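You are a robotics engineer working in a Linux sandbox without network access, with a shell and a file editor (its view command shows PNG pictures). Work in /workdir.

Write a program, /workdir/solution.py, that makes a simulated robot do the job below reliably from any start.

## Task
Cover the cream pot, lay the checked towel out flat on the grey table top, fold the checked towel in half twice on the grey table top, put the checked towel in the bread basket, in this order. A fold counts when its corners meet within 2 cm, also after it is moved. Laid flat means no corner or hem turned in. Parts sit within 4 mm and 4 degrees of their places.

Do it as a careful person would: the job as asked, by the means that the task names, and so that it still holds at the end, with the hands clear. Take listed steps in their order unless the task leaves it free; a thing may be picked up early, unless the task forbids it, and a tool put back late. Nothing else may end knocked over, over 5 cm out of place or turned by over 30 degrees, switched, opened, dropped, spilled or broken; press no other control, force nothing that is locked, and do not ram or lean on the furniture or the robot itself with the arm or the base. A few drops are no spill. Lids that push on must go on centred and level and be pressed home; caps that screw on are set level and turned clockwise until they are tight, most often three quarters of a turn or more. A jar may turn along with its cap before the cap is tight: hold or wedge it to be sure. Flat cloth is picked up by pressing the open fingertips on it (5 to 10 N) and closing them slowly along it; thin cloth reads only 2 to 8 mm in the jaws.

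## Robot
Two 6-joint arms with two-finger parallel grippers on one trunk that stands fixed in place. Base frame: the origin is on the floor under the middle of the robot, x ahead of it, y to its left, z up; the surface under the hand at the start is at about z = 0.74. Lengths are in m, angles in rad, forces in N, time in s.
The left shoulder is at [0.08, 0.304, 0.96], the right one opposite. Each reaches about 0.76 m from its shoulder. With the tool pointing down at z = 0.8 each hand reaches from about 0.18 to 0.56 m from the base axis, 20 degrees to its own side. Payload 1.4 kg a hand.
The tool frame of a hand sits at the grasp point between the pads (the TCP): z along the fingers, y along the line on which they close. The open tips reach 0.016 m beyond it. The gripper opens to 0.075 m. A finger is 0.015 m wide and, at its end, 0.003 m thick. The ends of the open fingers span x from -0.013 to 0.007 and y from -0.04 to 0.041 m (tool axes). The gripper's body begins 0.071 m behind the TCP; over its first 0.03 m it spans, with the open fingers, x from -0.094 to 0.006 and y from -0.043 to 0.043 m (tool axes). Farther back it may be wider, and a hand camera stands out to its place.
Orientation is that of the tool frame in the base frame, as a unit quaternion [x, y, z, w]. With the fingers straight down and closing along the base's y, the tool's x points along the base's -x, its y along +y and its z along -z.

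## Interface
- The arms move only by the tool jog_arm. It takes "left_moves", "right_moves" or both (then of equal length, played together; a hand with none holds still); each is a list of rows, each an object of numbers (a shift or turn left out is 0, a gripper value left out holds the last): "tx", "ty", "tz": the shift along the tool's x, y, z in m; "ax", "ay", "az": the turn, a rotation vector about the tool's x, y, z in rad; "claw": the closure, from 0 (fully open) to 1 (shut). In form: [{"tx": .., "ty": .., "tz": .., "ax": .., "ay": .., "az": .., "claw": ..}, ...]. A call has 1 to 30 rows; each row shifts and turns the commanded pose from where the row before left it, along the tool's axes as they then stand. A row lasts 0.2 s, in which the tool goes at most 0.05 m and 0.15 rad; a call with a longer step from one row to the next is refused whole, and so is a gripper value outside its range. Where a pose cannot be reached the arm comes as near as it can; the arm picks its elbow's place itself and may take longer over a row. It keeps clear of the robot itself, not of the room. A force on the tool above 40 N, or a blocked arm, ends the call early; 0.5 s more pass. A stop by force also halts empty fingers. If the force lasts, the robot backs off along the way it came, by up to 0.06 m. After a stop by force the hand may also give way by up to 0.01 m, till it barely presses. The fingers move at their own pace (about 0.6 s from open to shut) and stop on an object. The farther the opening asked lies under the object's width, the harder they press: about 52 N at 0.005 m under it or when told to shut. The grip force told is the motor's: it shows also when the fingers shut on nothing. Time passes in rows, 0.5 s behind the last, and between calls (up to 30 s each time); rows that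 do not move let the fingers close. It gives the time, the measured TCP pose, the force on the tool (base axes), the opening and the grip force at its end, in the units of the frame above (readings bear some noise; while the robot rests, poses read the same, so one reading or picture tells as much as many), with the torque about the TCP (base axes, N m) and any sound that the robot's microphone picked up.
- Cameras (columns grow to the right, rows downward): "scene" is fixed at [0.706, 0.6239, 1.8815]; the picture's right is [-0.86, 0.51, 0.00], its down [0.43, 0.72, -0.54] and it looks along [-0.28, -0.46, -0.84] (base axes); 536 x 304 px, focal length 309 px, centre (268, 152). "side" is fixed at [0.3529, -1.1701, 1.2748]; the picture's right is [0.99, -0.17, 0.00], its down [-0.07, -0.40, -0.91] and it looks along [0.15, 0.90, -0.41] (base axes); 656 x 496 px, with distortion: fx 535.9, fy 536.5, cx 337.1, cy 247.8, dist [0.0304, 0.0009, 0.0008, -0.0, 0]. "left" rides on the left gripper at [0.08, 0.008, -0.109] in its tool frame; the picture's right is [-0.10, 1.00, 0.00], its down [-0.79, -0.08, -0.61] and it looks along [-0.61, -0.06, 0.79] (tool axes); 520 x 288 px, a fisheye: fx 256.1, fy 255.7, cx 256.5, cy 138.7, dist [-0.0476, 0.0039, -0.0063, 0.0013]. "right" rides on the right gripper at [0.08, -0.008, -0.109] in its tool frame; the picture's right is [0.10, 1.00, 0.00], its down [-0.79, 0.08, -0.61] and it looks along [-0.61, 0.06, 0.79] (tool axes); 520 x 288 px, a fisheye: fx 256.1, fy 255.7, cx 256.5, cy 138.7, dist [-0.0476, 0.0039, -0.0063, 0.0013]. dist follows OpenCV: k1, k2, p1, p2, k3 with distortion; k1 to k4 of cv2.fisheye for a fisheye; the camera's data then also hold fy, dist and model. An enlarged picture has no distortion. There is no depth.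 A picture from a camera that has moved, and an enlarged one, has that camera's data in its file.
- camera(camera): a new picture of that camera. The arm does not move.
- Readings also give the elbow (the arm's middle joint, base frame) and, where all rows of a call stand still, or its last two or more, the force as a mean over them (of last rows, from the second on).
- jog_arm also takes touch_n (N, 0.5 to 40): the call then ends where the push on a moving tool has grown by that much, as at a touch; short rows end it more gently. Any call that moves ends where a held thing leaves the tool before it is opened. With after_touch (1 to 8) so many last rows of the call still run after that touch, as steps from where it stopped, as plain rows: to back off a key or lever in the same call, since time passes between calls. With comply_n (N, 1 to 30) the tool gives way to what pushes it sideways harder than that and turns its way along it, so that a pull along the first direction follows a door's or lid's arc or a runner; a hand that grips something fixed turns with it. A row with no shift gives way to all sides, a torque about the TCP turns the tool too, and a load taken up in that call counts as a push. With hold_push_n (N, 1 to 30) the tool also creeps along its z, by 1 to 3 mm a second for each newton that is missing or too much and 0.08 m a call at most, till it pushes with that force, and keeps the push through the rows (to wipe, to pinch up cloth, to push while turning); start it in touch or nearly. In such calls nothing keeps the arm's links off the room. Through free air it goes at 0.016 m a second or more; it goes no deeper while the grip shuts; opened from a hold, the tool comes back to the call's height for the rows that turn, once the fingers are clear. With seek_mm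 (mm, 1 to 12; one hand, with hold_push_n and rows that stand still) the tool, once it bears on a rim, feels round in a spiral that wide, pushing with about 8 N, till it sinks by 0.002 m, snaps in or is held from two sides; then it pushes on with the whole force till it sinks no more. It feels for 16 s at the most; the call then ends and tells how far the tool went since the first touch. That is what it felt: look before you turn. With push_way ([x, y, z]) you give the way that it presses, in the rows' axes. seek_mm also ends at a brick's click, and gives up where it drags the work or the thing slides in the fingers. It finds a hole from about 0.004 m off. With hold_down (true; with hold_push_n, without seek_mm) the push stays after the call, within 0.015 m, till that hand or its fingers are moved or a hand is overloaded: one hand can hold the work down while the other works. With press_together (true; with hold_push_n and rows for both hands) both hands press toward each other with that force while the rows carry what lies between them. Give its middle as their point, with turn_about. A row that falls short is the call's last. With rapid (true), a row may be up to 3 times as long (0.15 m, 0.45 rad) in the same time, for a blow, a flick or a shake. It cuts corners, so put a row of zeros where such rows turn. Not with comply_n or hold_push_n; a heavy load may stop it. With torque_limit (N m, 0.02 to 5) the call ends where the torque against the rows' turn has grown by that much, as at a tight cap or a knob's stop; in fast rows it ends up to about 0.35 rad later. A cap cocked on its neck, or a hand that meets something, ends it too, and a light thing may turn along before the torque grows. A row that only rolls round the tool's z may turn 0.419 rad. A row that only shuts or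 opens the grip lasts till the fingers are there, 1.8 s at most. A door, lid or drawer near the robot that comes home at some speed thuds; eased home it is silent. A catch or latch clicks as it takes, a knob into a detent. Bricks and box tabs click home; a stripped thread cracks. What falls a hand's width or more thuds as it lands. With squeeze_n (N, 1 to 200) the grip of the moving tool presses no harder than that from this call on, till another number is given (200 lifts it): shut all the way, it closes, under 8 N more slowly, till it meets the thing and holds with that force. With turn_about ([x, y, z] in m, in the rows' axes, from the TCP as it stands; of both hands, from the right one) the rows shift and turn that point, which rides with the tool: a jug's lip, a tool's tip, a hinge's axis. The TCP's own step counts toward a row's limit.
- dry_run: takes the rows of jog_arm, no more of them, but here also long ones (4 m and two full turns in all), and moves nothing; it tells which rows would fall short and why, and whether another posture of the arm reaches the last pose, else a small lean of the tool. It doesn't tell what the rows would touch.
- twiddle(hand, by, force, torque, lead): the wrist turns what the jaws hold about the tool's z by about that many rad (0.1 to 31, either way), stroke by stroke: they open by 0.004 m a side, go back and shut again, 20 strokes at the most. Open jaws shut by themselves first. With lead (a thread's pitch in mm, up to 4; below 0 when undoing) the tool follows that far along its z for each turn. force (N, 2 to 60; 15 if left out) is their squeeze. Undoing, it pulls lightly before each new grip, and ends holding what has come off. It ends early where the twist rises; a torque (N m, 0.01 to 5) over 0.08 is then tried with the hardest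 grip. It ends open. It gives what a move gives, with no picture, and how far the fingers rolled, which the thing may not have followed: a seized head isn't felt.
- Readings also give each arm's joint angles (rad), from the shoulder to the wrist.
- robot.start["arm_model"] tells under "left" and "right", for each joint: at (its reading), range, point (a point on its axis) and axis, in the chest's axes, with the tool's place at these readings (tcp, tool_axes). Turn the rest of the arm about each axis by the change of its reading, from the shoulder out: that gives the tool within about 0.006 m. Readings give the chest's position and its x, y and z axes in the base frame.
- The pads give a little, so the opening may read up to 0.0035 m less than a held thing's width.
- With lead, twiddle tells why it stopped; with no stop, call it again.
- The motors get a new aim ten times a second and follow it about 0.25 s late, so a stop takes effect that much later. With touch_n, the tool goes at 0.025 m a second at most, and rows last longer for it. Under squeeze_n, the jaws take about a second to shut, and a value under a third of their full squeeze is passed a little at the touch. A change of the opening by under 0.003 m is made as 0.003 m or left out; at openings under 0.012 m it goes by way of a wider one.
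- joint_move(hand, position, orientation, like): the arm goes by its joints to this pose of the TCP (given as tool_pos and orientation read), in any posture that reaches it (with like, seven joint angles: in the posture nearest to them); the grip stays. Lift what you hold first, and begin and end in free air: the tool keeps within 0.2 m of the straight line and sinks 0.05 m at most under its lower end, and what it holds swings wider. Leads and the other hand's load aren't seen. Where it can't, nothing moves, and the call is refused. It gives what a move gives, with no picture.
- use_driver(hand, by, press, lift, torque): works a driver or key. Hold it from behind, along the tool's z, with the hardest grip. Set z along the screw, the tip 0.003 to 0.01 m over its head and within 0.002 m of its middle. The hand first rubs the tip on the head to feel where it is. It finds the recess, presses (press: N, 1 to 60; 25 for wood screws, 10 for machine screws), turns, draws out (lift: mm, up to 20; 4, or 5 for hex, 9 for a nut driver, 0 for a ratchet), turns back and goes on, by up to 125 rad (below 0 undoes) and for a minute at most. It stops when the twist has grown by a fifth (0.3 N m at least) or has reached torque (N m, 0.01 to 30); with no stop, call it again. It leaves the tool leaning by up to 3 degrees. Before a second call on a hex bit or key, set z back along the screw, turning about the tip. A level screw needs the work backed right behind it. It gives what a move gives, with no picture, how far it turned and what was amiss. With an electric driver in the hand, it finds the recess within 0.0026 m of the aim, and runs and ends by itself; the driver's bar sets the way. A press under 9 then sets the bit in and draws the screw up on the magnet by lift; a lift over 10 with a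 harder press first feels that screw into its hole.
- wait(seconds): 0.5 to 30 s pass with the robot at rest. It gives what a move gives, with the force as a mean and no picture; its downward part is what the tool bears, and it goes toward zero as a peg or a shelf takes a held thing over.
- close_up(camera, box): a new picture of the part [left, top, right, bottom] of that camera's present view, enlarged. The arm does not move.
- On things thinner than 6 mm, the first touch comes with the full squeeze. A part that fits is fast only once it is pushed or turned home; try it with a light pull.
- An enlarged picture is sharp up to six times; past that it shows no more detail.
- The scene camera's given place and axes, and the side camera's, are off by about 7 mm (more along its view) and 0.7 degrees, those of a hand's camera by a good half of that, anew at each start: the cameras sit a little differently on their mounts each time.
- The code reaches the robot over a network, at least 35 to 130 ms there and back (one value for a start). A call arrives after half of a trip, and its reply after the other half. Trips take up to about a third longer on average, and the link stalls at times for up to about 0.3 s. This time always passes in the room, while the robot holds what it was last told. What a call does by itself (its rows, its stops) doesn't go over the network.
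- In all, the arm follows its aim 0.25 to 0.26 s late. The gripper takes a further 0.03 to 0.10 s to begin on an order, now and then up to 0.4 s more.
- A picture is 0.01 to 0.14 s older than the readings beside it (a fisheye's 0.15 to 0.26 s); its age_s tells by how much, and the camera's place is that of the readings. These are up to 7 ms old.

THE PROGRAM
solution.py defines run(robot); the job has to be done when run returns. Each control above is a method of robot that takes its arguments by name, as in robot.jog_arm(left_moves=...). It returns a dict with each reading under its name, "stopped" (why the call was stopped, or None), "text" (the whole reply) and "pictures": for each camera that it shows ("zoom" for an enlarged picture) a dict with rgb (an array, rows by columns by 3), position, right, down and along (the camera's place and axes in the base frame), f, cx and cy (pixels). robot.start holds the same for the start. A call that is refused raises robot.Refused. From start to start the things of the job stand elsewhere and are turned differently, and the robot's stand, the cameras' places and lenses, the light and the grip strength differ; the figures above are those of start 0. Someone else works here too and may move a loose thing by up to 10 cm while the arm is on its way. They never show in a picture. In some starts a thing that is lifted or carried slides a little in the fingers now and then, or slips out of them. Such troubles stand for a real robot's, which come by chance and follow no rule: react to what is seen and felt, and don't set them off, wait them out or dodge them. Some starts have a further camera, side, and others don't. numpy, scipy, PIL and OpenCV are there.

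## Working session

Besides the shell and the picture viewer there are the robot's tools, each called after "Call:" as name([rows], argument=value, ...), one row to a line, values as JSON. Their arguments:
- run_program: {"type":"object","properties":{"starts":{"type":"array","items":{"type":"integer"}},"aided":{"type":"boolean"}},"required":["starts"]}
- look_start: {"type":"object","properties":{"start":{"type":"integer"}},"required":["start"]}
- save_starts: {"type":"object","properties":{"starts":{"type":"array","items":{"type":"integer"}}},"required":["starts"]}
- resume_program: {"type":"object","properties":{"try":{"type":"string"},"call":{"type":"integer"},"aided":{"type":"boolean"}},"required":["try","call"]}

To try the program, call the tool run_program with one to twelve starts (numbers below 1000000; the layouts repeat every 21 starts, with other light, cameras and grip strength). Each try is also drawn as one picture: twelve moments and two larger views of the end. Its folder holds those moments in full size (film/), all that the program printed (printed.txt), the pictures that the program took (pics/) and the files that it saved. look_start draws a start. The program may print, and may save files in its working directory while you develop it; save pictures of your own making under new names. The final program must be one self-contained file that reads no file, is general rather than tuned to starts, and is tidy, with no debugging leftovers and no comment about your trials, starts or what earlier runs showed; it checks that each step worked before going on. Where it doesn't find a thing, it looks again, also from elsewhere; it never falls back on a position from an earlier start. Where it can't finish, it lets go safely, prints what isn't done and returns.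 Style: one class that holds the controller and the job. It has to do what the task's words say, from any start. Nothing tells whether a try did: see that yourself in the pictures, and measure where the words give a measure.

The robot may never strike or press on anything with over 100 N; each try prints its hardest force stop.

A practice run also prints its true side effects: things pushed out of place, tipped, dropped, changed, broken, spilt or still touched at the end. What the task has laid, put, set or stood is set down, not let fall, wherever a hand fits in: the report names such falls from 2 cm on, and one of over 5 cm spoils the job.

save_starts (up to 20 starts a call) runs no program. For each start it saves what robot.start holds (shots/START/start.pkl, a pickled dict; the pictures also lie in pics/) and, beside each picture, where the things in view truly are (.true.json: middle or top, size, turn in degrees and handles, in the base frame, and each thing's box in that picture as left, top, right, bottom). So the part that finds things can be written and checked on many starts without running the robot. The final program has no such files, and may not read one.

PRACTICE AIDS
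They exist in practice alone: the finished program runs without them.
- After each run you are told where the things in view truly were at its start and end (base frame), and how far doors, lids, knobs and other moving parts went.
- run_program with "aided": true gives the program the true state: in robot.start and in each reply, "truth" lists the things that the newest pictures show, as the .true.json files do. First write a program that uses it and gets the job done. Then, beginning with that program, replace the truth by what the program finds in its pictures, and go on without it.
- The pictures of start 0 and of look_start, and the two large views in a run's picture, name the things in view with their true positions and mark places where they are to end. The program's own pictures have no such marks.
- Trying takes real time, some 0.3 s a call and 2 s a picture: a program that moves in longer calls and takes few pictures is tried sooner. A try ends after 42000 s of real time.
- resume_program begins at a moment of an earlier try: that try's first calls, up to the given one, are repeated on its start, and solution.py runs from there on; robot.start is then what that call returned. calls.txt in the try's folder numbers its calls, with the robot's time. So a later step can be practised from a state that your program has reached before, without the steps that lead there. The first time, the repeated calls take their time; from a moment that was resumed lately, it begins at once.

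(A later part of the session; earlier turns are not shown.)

View /workdir/tmp/m.png

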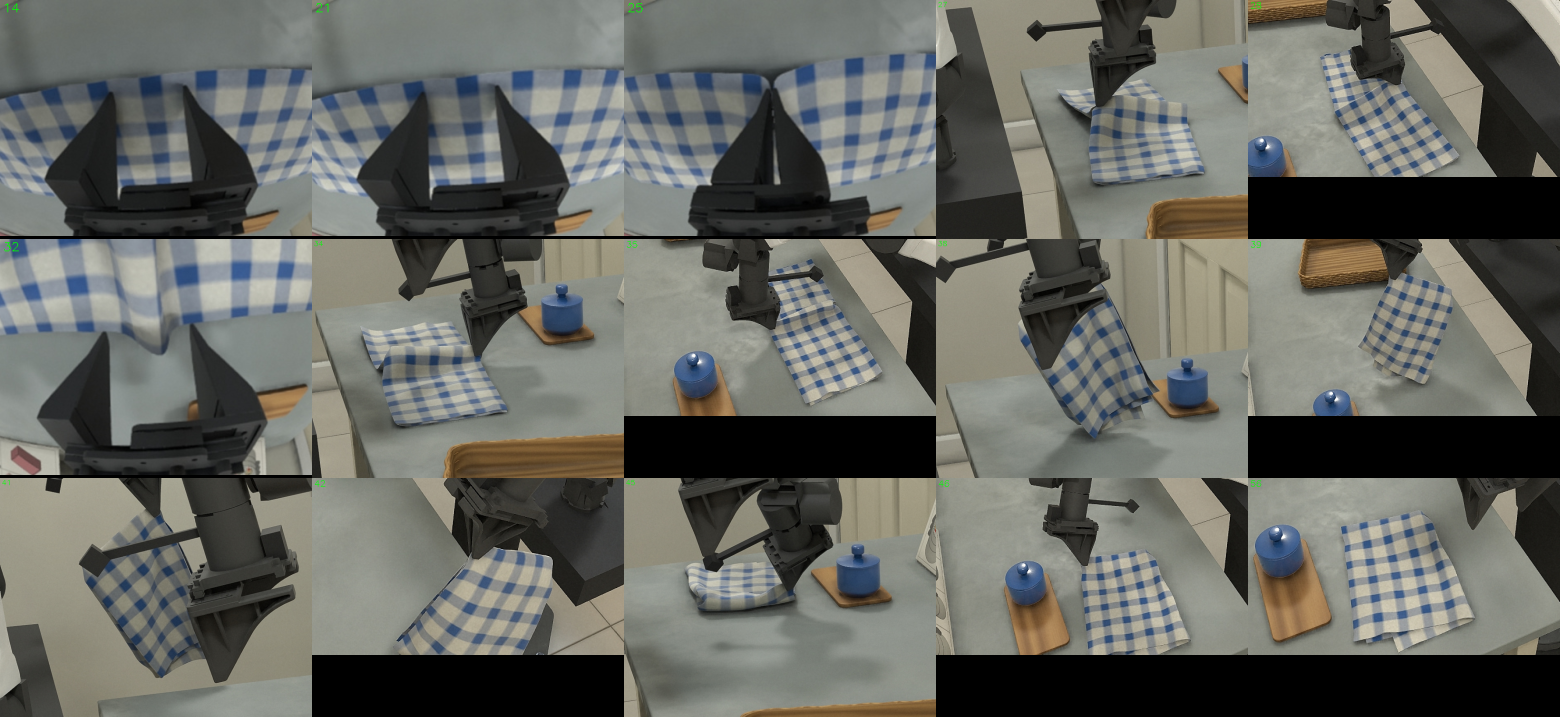

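```bash
cd /workdir; wc -l src/*; ls; ls tmp | head -100
```

```text
  215 src/00_head.py
  179 src/10_motion.py
  137 src/20_camera.py
  141 src/25_things.py
  121 src/30_sight.py
  143 src/35_lid.py
  362 src/40_towel.py
  248 src/50_fold.py
   42 src/devtail.py
 1588 total
MUJOCO_LOG.TXT
__pycache__
build.sh
dev.py
mont.py
pics
runs
shots
solution.py
src
src_010
src_013
src_015
src_016
src_023
src_024
src_028
src_033
src_034
src_038
src_046
src_old
start0
tmp
v.sh
a1.py
a10.py
a11.py
a12.py
a13.py
a2.py
a3.py
a4.py
a5.py
a6.py
a7.py
a8.py
a9.py
b1.py
b2.py
ba.py
ba0.pkl
ba1.pkl
ba2.py
ba3.py
base.py
chain.py
chain2.py
cur.py
d1.py
e1.py
e2.py
e3.py
e4.py
e5.py
e6.py
e7.py
e8.py
ed.py
ed1.py
ed2.py
ed3.py
ed4.py
ed5.py
edit1.py
edit2.py
f1.py
f2.py
f3.py
fl.py
g1.py
g2.py
g3.py
g4.py
g5.py
g6.py
h1.py
h2.py
h3.py
h4.py
j.py
k1.py
k10.py
k11.py
k12.py
k13.py
k2.py
k3.py
k4.py
k5.py
k6.py
k7.py
k8.py
k9.py
kin0.py
kin1.py
lag.py
lay.py
lay21.py
ls_truth.py
m.png
m1.png
m2.png
o.txt
ovl.py
p1.py
p2.py
p3.py
p4.py
p5.py
p6.py
p7.py
pp.py
q1.py
q2.py
q3.py
q4.py
rounds.py
sh.py
st.py
state.py
sub.py
t1.py
t2.py
t3.py
```

```bash
cd /workdir; cat src/00_head.py src/10_motion.py src/20_camera.py
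```

```text
"""Cover the cream pot, lay the towel out flat, fold it twice and put it in the bread basket.

A place of a hand is six numbers: x, y, z of its fingertips, the heading (the way its camera
faces, seen from above) and the lean of the fingers toward that heading and to the left of it.
"""
import contextlib
import itertools
from types import SimpleNamespace

import cv2
import numpy as np
from scipy import ndimage
from scipy.optimize import least_squares
from scipy.spatial.transform import Rotation

HANDS = ("left", "right")
OTHER = {"left": "right", "right": "left"}
SIDE = {"left": 1.0, "right": -1.0}
UP = np.array([0.0, 0.0, 1.0])
STEPS = ("cover the pot", "lay the towel flat", "fold it twice", "put it in the basket")
SETBACKS = (RuntimeError, ValueError, IndexError)

# The robot.
SHOULDER = {"left": np.array([0.06, 0.3, 0.96]), "right": np.array([0.06, -0.3, 0.96])}
SHOULDER_OUT, UPPER_ARM, FOREARM, FOREARM_BEND, WRIST = 0.02, 0.264, 0.2522, 0.2402, 0.074
WRIST_TO_TCP = np.array([0.044, 0.0, 0.1663])
JOINT_LOW = np.array([-2.4, -1.4, 0.78, -1.42, -1.4, -1.95])
JOINT_HIGH = np.array([2.4, 1.95, 2.95, 1.42, 1.4, 1.95])
POINTING_DOWN = np.diag([-1.0, 1.0, -1.0])
FULL_OPENING = 0.075
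FINGERTIP = np.array([0.003, 0.0, 0.016])
BULGES = np.array([[0.085, 0.0, -0.16], [0.085, 0.0, -0.11], [0.0, 0.06, -0.055], [0.0, -0.06, -0.055], [-0.044, 0.0, -0.24],
                   [-0.094, 0.03, -0.071], [-0.094, -0.03, -0.071]])
UNDERSIDE = np.array([[x, y, z] for x, z in ((-0.094, -0.071), (-0.06, -0.065), (-0.03, -0.025), (0.0, -0.071), (0.1, -0.11))
                      for y in (-0.04, 0.0, 0.04)])
TRUNK_FRONT, TRUNK_TOP = 0.19, 0.93
WIDE_BOX = [90, 0, 430, 200]
FINGER_PEAKS = np.array([[0.0055, -0.0397, 0.016], [0.0055, 0.0397, 0.016]])

# The things.
TABLE_Z = 0.74
TOWEL_LONG, TOWEL_SHORT, CHECK = 0.47, 0.33, 0.0394
INSET, CREASE_BITE = 0.021, 0.05
RIDGE_LIFT = 0.04
HEAP_HANG, CORNER_HANG, HEM_HANG, DIAGONAL_HANG = 0.41, 0.555, 0.3, 0.22
LEAST_SPAN, HEM_SPAN, DIAGONAL_SPAN = 0.37, 0.445, 0.55
BASKET_HALF, BASKET_TOP = np.array([0.1525, 0.1175]), 0.785
TABLE_HALF, BOARD_HALF = np.array([0.345, 0.595]), np.array([0.047, 0.095])
SIGNS = np.array([[1, 1], [1, -1], [-1, -1], [-1, 1]])

# The pot and its lid: rings of (radius, height) from where the two meet. A pose is x, y, z and two tilts.
POT = ((0.0365, -0.05), (0.037, -0.002), (0.036, 0.0))
LID = ((0.029, -0.007), (0.037, 0.0005), (0.0368, 0.0025), (0.011, 0.027), (0.0085, 0.03))
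LID_ON_POT = POT[:1] + LID[1:]
LID_IN_HAND = ((0.011, 0.03), (0.0305, -0.007), *LID[1:3])
POT_RIM, KNOB = 0.803, 0.023

# The map of the table: a grid of points in the base frame.
CELL = 0.002
GRID = np.stack(np.meshgrid(np.arange(0, 1, CELL), np.arange(-1, 1, CELL), indexing="ij"), -1)


def turn(vector):
    """Rotation matrix of a rotation vector."""
    return cv2.Rodrigues(np.asarray(vector, float))[0]


def turn_between(first, second):
    """Rotation vector, in the axes of the first orientation, that leads to the second."""
    return Rotation.from_matrix(first.T @ second).as_rotvec()


def norm(vectors):
    return np.linalg.norm(vectors, axis=-1)


def unit(vectors):
    return vectors / (norm(vectors)[..., None] + 1e-12)


def bearing(vector):
    return np.arctan2(vector[1], vector[0])


def way(angle):
    return np.array([np.cos(angle), np.sin(angle)])


def wrap(angle):
    return (angle + np.pi) % (2 * np.pi) - np.pi


def at_height(points, z):
    points = np.asarray(points, float)[..., :2]
    return np.concatenate([points, np.full(points.shape[:-1] + (1,), z)], -1)


def across(vector):
    return np.array([-vector[1], vector[0]])


def place_at(point, height, heading, lean=0.0, cant=0.0):
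    """The place at some height over a point of the table."""
    return np.r_[point[:2], TABLE_Z + height, heading, lean, cant]


def slanted(point, height, heading, slant):
    """The place at which the fingers slant by so much along the base's x and y."""
    return place_at(point, height, heading, *(slant @ np.c_[way(heading), across(way(heading))]))


def shifted(place, step=(0, 0), rise=0.0):
    return place + np.r_[step, rise, 0, 0, 0]


def axes_at(place):
    return turn(place[3] * UP) @ turn([place[5], -place[4], 0]) @ POINTING_DOWN


def outside(pose, half, points):
    """How far points lie outside a rectangle with this middle and turn, seen from above."""
    return (abs((points[..., :2] - pose[:2]) @ np.c_[way(pose[2]), across(way(pose[2]))]) - half).max(-1)


def round_body(shape, pose):
    """Points on the rings of a round thing."""
    ring = way(np.linspace(0, 2 * np.pi, 48, endpoint=False)).T
    return pose[:3] + np.array([at_height(radius * ring, z) for radius, z in shape]) @ turn([*pose[3:], 0]).T


def silhouette(view, points):
    """The pixels of a view that a convex thing with these points covers."""
    pixels = project(view, points).reshape(-1, 2).clip(-3000, 3000).astype(np.int32)
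    return cv2.fillConvexPoly(np.zeros(view["rgb"].shape[:2], np.uint8), cv2.convexHull(pixels), 1) > 0


def disc(radius):
    """A round window on the map."""
    return cv2.getStructuringElement(cv2.MORPH_ELLIPSE, (2 * round(radius / CELL) + 1,) * 2)


def on_map(values, points):
    return ndimage.map_coordinates(values, np.moveaxis((points - GRID[0, 0]) / CELL, -1, 0), order=0)


def tool_pose(hand, joints):
    """Forward kinematics: position and axes of the tool."""
    swing, shoulder, elbow, pitch, sideways, roll = joints
    slopes = np.array([shoulder, shoulder + elbow - FOREARM_BEND, shoulder + elbow + pitch])
    links = np.array([UPPER_ARM, FOREARM, WRIST])
    plane = turn(swing * UP)
    axes = plane @ turn([0, slopes[2], 0]) @ turn([-sideways, 0, 0]) @ turn(roll * UP)
    wrist = plane @ [SHOULDER_OUT + links @ np.sin(slopes), 0, links @ np.cos(slopes)]
    return SHOULDER[hand] + wrist + axes @ WRIST_TO_TCP, axes


def joint_angles(hand, position, axes):
    """Inverse kinematics; beyond its reach the arm comes out straight."""
    wrist = position - axes @ WRIST_TO_TCP - SHOULDER[hand]
    swing = bearing(wrist)
    local = turn(-swing * UP) @ axes
    slope = np.arctan2(local[0, 2], local[2, 2]) % (2 * np.pi)
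    unrolled = np.array([np.cos(slope), 0, -np.sin(slope)]) @ local
    out = np.hypot(*wrist[:2]) - SHOULDER_OUT - WRIST * np.sin(slope)
    high = wrist[2] - WRIST * np.cos(slope)
    bend = np.arccos(np.clip((out**2 + high**2 - UPPER_ARM**2 - FOREARM**2) / (2 * UPPER_ARM * FOREARM), -1, 1))
    shoulder = np.arctan2(out, high) - np.arctan2(FOREARM * np.sin(bend), UPPER_ARM + FOREARM * np.cos(bend))
    elbow = bend + FOREARM_BEND
    return np.array([swing, shoulder, elbow, slope - shoulder - elbow,
                     np.arcsin(np.clip(local[1, 2], -1, 1)), -bearing(unrolled)])


def project(view, points):
    """Pixels at which points of the room appear in a view; points behind it land far outside."""
    x, y, z = np.moveaxis((np.asarray(points, float) - view["position"]) @ view["axes"], -1, 0)
    if view.get("model") == "fisheye":
        radius = np.hypot(x, y) + 1e-9
        angle = np.minimum(np.arctan2(radius, z), 1.4)
        scale = angle * np.polyval([*view["dist"][::-1], 1], angle**2) / radius
    else:
        scale = 1 / np.maximum(z, 1e-3)
    return np.stack([view["cx"] + view["f"] * x * scale, view["cy"] + view.get("fy", view["f"]) * y * scale], -1) - 0.5


def sight_lines(view, pixels):
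    """Unit directions, in the camera's axes, in which pixels look."""
    flat = (np.asarray(pixels, float) + 0.5 - [view["cx"], view["cy"]]) / [view["f"], view.get("fy", view["f"])]
    radius = norm(flat)[..., None]
    angle = np.arctan(radius)
    if view.get("model") == "fisheye":
        for _ in range(8):
            angle = radius / np.polyval([*view["dist"][::-1], 1], angle**2)
    return np.concatenate([unit(flat) * np.sin(angle), np.cos(angle)], -1)


class TowelJob:
    """The controller of both arms and the job that it does with them."""

    def __init__(self, robot):
        self.robot = robot
        self.state, self.done = robot.start, 0
        self.joint_error = {hand: np.zeros(6) for hand in HANDS}
        self.base_error = {hand: np.zeros(3) for hand in HANDS}
        self.aimed = {hand: self.reading(hand) for hand in HANDS}
        self.place = {hand: np.r_[position + axes @ FINGERTIP, bearing(-axes[:, 0]), 0, 0]
                      for hand, (position, axes) in self.aimed.items()}
        self.table_middle, self.table_turn, self.centre, self.lane = None, 0.0, 0.0, 0.0
        self.pot = self.lid = self.basket = self.basket_edge = self.board = self.board_edge = None
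        self.told_mount, self.mount, self.backward = {}, {}, {}
        for hand, (position, axes) in self.aimed.items():
            picture = robot.start["pictures"][hand]
            self.told_mount[hand] = self.mount[hand] = (
                (picture["position"] - position) @ axes,
                axes.T @ np.c_[picture["right"], picture["down"], picture["along"]])

    def reading(self, hand):
        return (np.array(self.state[hand + "_tool_pos"]),
                Rotation.from_quat(self.state[hand + "_orientation"]).as_matrix())

    def opening(self, hand):
        return self.state[hand + "_grip_width"]

    def corrected(self, hand, position, axes, sign=1):
        """The true pose for a reading of the tool or, with sign -1, the reading for a true pose."""
        shift = self.base_error[hand]
        joints = joint_angles(hand, position - shift * (sign < 0), axes)
        moved, axes = tool_pose(hand, joints + sign * self.joint_error[hand])
        return position + moved - tool_pose(hand, joints)[0] + sign * shift, axes

    def pose(self, hand):
        return self.corrected(hand, *self.reading(hand))

    def fingertips(self, hand):
        position, axes = self.pose(hand)
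        return position + axes @ FINGERTIP

    def in_reach(self, hand, point, axes):
        """Whether the fingertips can be at a point with the joints in range and the hand clear of things."""
        position = point - axes @ FINGERTIP - self.base_error[hand]
        joints = joint_angles(hand, position, axes) - self.joint_error[hand]
        bulges = position + BULGES @ axes.T
        underside = np.maximum(point, [-9, -9, TABLE_Z]) + (UNDERSIDE - FINGERTIP) @ axes.T
        return bool((joints > JOINT_LOW).all() and (joints < JOINT_HIGH).all()
                    and (bulges[:, 0] + np.maximum(bulges[:, 2] - TRUNK_TOP, 0) > TRUNK_FRONT).all()
                    and (underside[:, 2] > self.skyline(underside)).all())

    def skyline(self, points):
        """How high the covered pot and the basket's rim stand at some points, with a margin."""
        heights = np.zeros(len(points))
        if self.pot is not None and self.covered():
            heights = np.interp(norm(points[:, :2] - self.pot[:2]), [0.025, 0.05, 0.07], [0.845, 0.822, 0.7])
        if self.basket is not None:
            heights = np.maximum(heights, (abs(self.off_basket(points)) < 0.02) * (BASKET_TOP + 0.005))
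        return heights

    def off_basket(self, points):
        return outside(self.basket, BASKET_HALF, points)

    def orientation(self, hand, place, slack=2.0):
        """The tool's axes at a place, tilted by up to slack outward or toward the trunk as the reach needs."""
        axes = axes_at(place)
        outward = np.r_[way(bearing(place[:2] - SHOULDER[hand][:2]) - np.pi / 2), 0]
        for extra in np.arange(0, slack + 0.01, 0.025):
            for tilted in (turn(outward * extra) @ axes, turn([0, min(extra, 0.8), 0]) @ axes):
                if self.in_reach(hand, place[:3], tilted):
                    return tilted
        return None

    def tilt_needed(self, hand, place):
        axes = self.orientation(hand, place)
        return np.inf if axes is None else np.arccos(np.clip(-axes[2, 2], -1, 1))

    def command(self, hand, place):
        """The reading of the tool that puts the hand at a place or, too near the trunk, a little ahead of it."""
        for ahead in np.arange(6) * 0.01:
            axes = self.orientation(hand, shifted(place, (ahead, 0)))
            if axes is not None:
                return self.corrected(hand, place[:3] + [ahead, 0, 0] - axes @ FINGERTIP, axes, -1)
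        raise RuntimeError(f"the {hand} hand cannot reach {place[:3].round(2)}")

    def move(self, routes, pace=0.048, claw=None, rest=0, **options):
        """Take one or both hands, in step, along lists of places."""
        routes = {hand: np.vstack([self.place[hand], route]) for hand, route in routes.items()}
        legs = np.diff(list(routes.values()), axis=1)
        counts = np.maximum(norm(legs[..., :3]) / pace, norm(legs[..., 3:]) / max(0.135, 2.8 * pace)).max(0).astype(int) + 1
        marks = np.concatenate([leg + np.arange(1, count + 1) / count for leg, count in enumerate(counts)])
        paths = {}
        for hand, route in routes.items():
            places = np.array([np.interp(marks, range(len(route)), column) for column in route.T]).T
            paths[hand] = [self.command(hand, place) for place in places]
            paths[hand] += paths[hand][-1:] * rest
        for hand, route in routes.items():
            self.place[hand] = route[-1].copy()
        self.follow(paths, claw, **options)

    def follow(self, paths, claw=None, **options):
        """Send poses, in terms of the readings, as rows; claw is one closure or one for each pose."""
        count = len(next(iter(paths.values())))
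        claws = [None] * count if claw is None else np.broadcast_to(claw, count)
        rows, stride = {hand: [] for hand in paths}, 3 if options.get("rapid") else 1
        for index in range(count):
            steps = {hand: (path[index][0] - self.aimed[hand][0], turn_between(self.aimed[hand][1], path[index][1]))
                     for hand, path in paths.items()}
            parts = int(max(max(norm(shift) / 0.0498, norm(spin) / 0.148) for shift, spin in steps.values()) / stride) + 1
            for hand, (shift, spin) in steps.items():
                for part in range(parts):
                    step = np.r_[shift @ self.aimed[hand][1] @ turn(spin * part / parts), spin] / parts
                    row = dict(zip(("tx", "ty", "tz", "ax", "ay", "az"), step.round(6).tolist()))
                    rows[hand].append(row if claws[index] is None else {**row, "claw": float(claws[index])})
                self.aimed[hand] = paths[hand][index]
        for first in range(0, len(rows[hand]), 30):
            self.state = self.robot.jog_arm(**{hand + "_moves": rows[hand][first:first + 30] for hand in rows}, **options)
            if self.state["stopped"] or "out of reach" in self.state["text"]:
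                for hand in paths:
                    self.take_stock(hand)
                raise RuntimeError(f"a move fell short ({self.state['stopped'] or 'out of reach'})")
        for hand in paths:
            if self.place[hand][2] > TABLE_Z:
                self.track(hand)

    def take_stock(self, hand):
        """Start anew from where a hand has come to rest."""
        axes = self.pose(hand)[1]
        outward = bearing(self.fingertips(hand)[:2] - SHOULDER[hand][:2])
        heading = outward + wrap(bearing(axes[:, 1]) - np.pi / 2 - outward)
        self.aimed[hand] = self.reading(hand)
        self.place[hand] = np.r_[self.fingertips(hand), heading, np.arctan2(axes[:2, 2] @ way(heading), -axes[2, 2]), 0]

    def track(self, hand):
        """Draw the believed command toward the reading: sag and pressing set the two apart unseen."""
        position, axes = self.reading(hand)
        shift, spin = self.aimed[hand][0] - position, turn_between(axes, self.aimed[hand][1])
        self.aimed[hand] = (position + np.clip(0.8 * shift, -0.005, 0.005), axes @ turn(np.clip(0.8 * spin, -0.02, 0.02)))

    def settle(self, hands, within=0.002, tries=3):
        """Make up for the joints' friction till the hands are at their places."""
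        for _ in range(tries):
            paths = {}
            for hand in hands:
                wanted, (position, axes) = self.command(hand, self.place[hand]), self.reading(hand)
                if norm(wanted[0] - position) > within:
                    paths[hand] = [(self.aimed[hand][0] + wanted[0] - position,
                                    wanted[1] @ axes.T @ self.aimed[hand][1])] * 2
            if not paths:
                return
            self.follow(paths)

    def nudge(self, steps, pace=0.012, **options):
        """Shift hands by a step each in short rows, keeping what settling has made up."""
        shares = np.linspace(0, 1, int(max(map(norm, steps.values())) / pace) + 2)[1:]
        paths = {}
        for hand, step in steps.items():
            position, axes = self.aimed[hand]
            self.place[hand][:3] += step
            paths[hand] = [(position + share * step, axes) for share in shares]
        self.follow(paths, **options)

    def lift(self, hands, height, **options):
        self.move({hand: [shifted(self.place[hand], rise=height)] for hand in hands}, **options)

    def grip(self, hands, width):
        """Set the jaws, also where the arm falls short of its pose."""
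        with contextlib.suppress(RuntimeError):
            self.follow({hand: [self.aimed[hand]] for hand in hands}, 1 - width / FULL_OPENING)

    def spot(self, ahead, aside):
        """A point on the table, measured from its middle away from the robot and to the left."""
        return self.table_middle + ahead * way(self.table_turn) + aside * across(way(self.table_turn))

    def on_table(self, points):
        """The reverse of spot."""
        return (points[..., :2] - self.table_middle) @ np.c_[way(self.table_turn), across(way(self.table_turn))]

    def abreast(self, x):
        """How far ahead of the table's middle a point lies that is x ahead of the robot."""
        return self.on_table(np.array([x, 0.0]))[0]

    def station(self, hand, ahead, aside, height, heading=None, lean=0.0):
        """A place over the table. The hand faces away from its shoulder or, as far as the wrist rolls, a given way."""
        point = self.spot(ahead, aside)
        outward = bearing(point - SHOULDER[hand][:2])
        roll = 0 if heading is None else np.clip(self.table_turn + heading - outward, -1.65, 1.65)
        return place_at(point, height, outward + roll, lean)

    def park(self, hand):
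        """Take an empty hand up and out of the other's way."""
        aside = place_at([0.3, 0.42 * SIDE[hand]], 0.28, 0.3 * SIDE[hand], 0.2)
        if norm(self.place[hand] - aside) > 0.001:
            self.move({hand: [self.raised(hand), aside]}, claw=0)

    def raised(self, hand):
        """The place over a hand at which it is clear of everything on the table."""
        return shifted(self.place[hand], rise=max(TABLE_Z + 0.13 - self.place[hand][2], 0))

    # ------------------------------------------------------------------ cameras and their calibration

    def view_of(self, camera, picture):
        """A picture with its camera's pose, corrected if the camera rides on a hand."""
        view = dict(picture, camera=camera, axes=np.c_[picture["right"], picture["down"], picture["along"]])
        if camera in HANDS:
            offset, tilt = self.told_mount[camera]
            axes = Rotation.from_matrix(view["axes"] @ tilt.T).as_matrix()
            view.update(reading=(view["position"] - axes @ offset, axes), opening=self.opening(camera))
            self.locate(view)
        return view

    def locate(self, view):
        position, axes = view["tool"] = self.corrected(view["camera"], *view["reading"])
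        offset, tilt = self.mount[view["camera"]]
        view.update(position=position + axes @ offset, axes=axes @ tilt)

    def look(self, camera, box=None):
        if box is None:
            return self.view_of(camera, self.robot.camera(camera=camera)["pictures"][camera])
        return self.view_of(camera, self.robot.close_up(camera=camera, box=box)["pictures"]["zoom"])

    def look_at(self, hand, point, radius):
        """A hand's enlarged picture of what lies within a radius of a point."""
        view = dict(self.robot.start["pictures"][hand], camera=hand, reading=self.reading(hand))
        self.locate(view)
        size = np.array(view["rgb"].shape[1::-1])
        middle, half = np.clip(project(view, point[:3]), 0, size), radius * view["f"] / norm(point[:3] - view["position"])
        return self.look(hand, np.clip([middle - half, middle + half], 0, size).astype(int).ravel().tolist())

    def regard(self, hand, point, distance, swing=0.0):
        """Point the fingers at something from a distance, so that the camera sees it clear of them."""
        for lean in np.arange(0, 1, 0.05):
            place = np.r_[point[:3], bearing(point[:2] - SHOULDER[hand][:2]) + swing, lean, 0]
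            place[:3] -= distance * axes_at(place)[:, 2]
            if self.orientation(hand, place, 0.1) is not None:
                break
        self.move({hand: [self.raised(hand), place]}, claw=0, rest=2)

    @staticmethod
    def gripper_in(views):
        """What stays dark in all of a hand's views: its own gripper and the rim of the lens."""
        light = np.percentile([view["rgb"].max(2) for view in views], 80, axis=0)
        return light < 0.62 * np.median(light[:90, 130:390])

    @staticmethod
    def finger_peaks(gripper):
        """The two pixels at which the open fingers end."""
        labels = ndimage.label(gripper)[0]
        rows, columns = np.nonzero(labels[:200, 120:400] == np.bincount(labels[gripper]).argmax())
        peaks = []
        for half in (columns < 140, columns >= 140):
            top = half & (rows <= rows[half].min() + 1)
            peaks.append([120 + columns[top].mean(), rows[half].min() - 0.5])
        return np.array(peaks)

    @staticmethod
    def matches(views, grippers):
        """Rows of two views' numbers and their sight lines to one and the same feature."""
        sift = cv2.SIFT_create(900, contrastThreshold=0.015)
        features = []
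        for view in views:
            grey = cv2.resize(cv2.cvtColor(view["rgb"], cv2.COLOR_RGB2GRAY), None, fx=2, fy=2, interpolation=cv2.INTER_CUBIC)
            free = ~ndimage.binary_dilation(grippers[view["camera"]], iterations=5)
            points, marks = sift.detectAndCompute(grey, cv2.resize(free.astype(np.uint8), None, fx=2, fy=2))
            pixels = (np.array([point.pt for point in points]) - 0.75) / 2
            features.append((sight_lines(view, pixels), np.sqrt(marks / marks.sum(1, keepdims=True))))
        rows = []
        for first, second in itertools.combinations(range(len(views)), 2):
            (lines, marks), (other_lines, other_marks) = features[first], features[second]
            unlike = 1 - marks @ other_marks.T
            best, two = unlike.argmin(1), np.partition(unlike, 1, axis=1)
            sure = np.flatnonzero((two[:, 0] < 0.52 * two[:, 1]) & (unlike.argmin(0)[best] == np.arange(len(best))))
            if len(sure) >= 8:
                rows += [np.r_[first, second, lines[k], other_lines[best[k]]] for k in sure[::len(sure) // 60 + 1]]
        return np.array(rows).reshape(-1, 8)

    def calibrate(self, views):
        """Fit the joints' zero errors and the cameras' mounts so that sight lines to a feature meet.

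        Returns the number of features that agree in the end.
        """
        own = {hand: [view for view in views if view["camera"] == hand] for hand in HANDS}
        grippers = {hand: self.gripper_in(own[hand]) for hand in HANDS}
        peaks = {hand: self.finger_peaks(grippers[hand]) for hand in HANDS}
        pairs = self.matches(views, grippers)
        first, second = pairs[:, :2].astype(int).T
        spread = np.r_[0.005, 0.01, 0.01, 0.05, 0.05, 0.05, [0.02] * 3, [0.003] * 3, [0.005] * 3]

        def misses(guess):
            for hand, errors in zip(HANDS, guess.reshape(2, -1) * spread):
                self.joint_error[hand], self.base_error[hand] = errors[:6], errors[6:9]
                self.mount[hand] = self.told_mount[hand][0] + errors[9:12], self.told_mount[hand][1] @ turn(errors[12:])
            for view in views:
                self.locate(view)
            places, axes = (np.array([view[key] for view in views]) for key in ("position", "axes"))
            one = np.einsum("nij,nj->ni", axes[first], pairs[:, 2:5])
            two = np.einsum("nij,nj->ni", axes[second], pairs[:, 5:8])
            base = unit(places[second] - places[first])
            across = np.cross(base, one)
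            return (across * two).sum(1) / np.hypot(norm(across), norm(np.cross(base, two))) * views[0]["f"]

        def cost(guess, scale):
            miss = misses(guess)
            terms = [0.6 * np.sign(miss) * np.sqrt(np.log1p((miss / scale)**2)), guess]
            for hand in HANDS:
                view = own[hand][0]
                seen = project(view, view["tool"][0] + FINGER_PEAKS @ view["tool"][1].T) - peaks[hand]
                drift = np.mean([view["tool"][0] - view["reading"][0] for view in own[hand]], 0)
                terms += [3 * np.tanh(seen.ravel() / 6) * 2, drift / 0.002]
            return np.concatenate(terms)

        guess = np.zeros(2 * len(spread))
        for scale in (8, 2, 0.6):
            guess = least_squares(cost, guess, args=(scale,), max_nfev=7).x
        return int((abs(misses(guess)) < 1).sum())

    def survey(self):
        """Look over the table from several postures with both hands, calibrate on these views and find the things."""
        views = []
        for rise in (0, 0.04, 0.08):
            for x, y, z, heading, lean in ((0.33, 0.3, 1.03, 1.2, 0), (0.3, 0.3, 1.06, -0.2, 0.25), (0.43, 0.17, 1.07, -0.5, 0.6),
                                           (0.43, 0.14, 0.93, 0.1, 0.3), (0.41, 0.33, 0.93, -0.7, 0.3), (0.29, 0.22, 0.94, -0.3, 0.35),
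                                           (0.33, 0.22, 0.99, 0.1, 0), (0.35, 0.24, 1.02, -1.4, 0)):
                self.move({hand: [[x, (y + rise) * SIDE[hand], z + rise / 2, heading * SIDE[hand], lean, 0]] for hand in HANDS}, claw=0, rest=2)
                views += [self.look(hand) for hand in HANDS]
            agreeing = self.calibrate(views[-32:])
            self.note("calibrated", agreeing)
            shown = views[-16:] + [self.look("scene")]
            self.pot, self.lid = self.blue_things(views[-16:])
            if agreeing > 150 and self.find_table(shown) and self.find_basket(shown) and self.lid is not None:
                self.find_board(shown)
                self.centre = np.clip(self.on_table(np.array([0.4, 0.0]))[1], 0.29, 0.345)
                self.lane = max(-0.17, self.abreast(0.35))
                return
        raise RuntimeError("the table, the basket or the pot is not to be seen")
```

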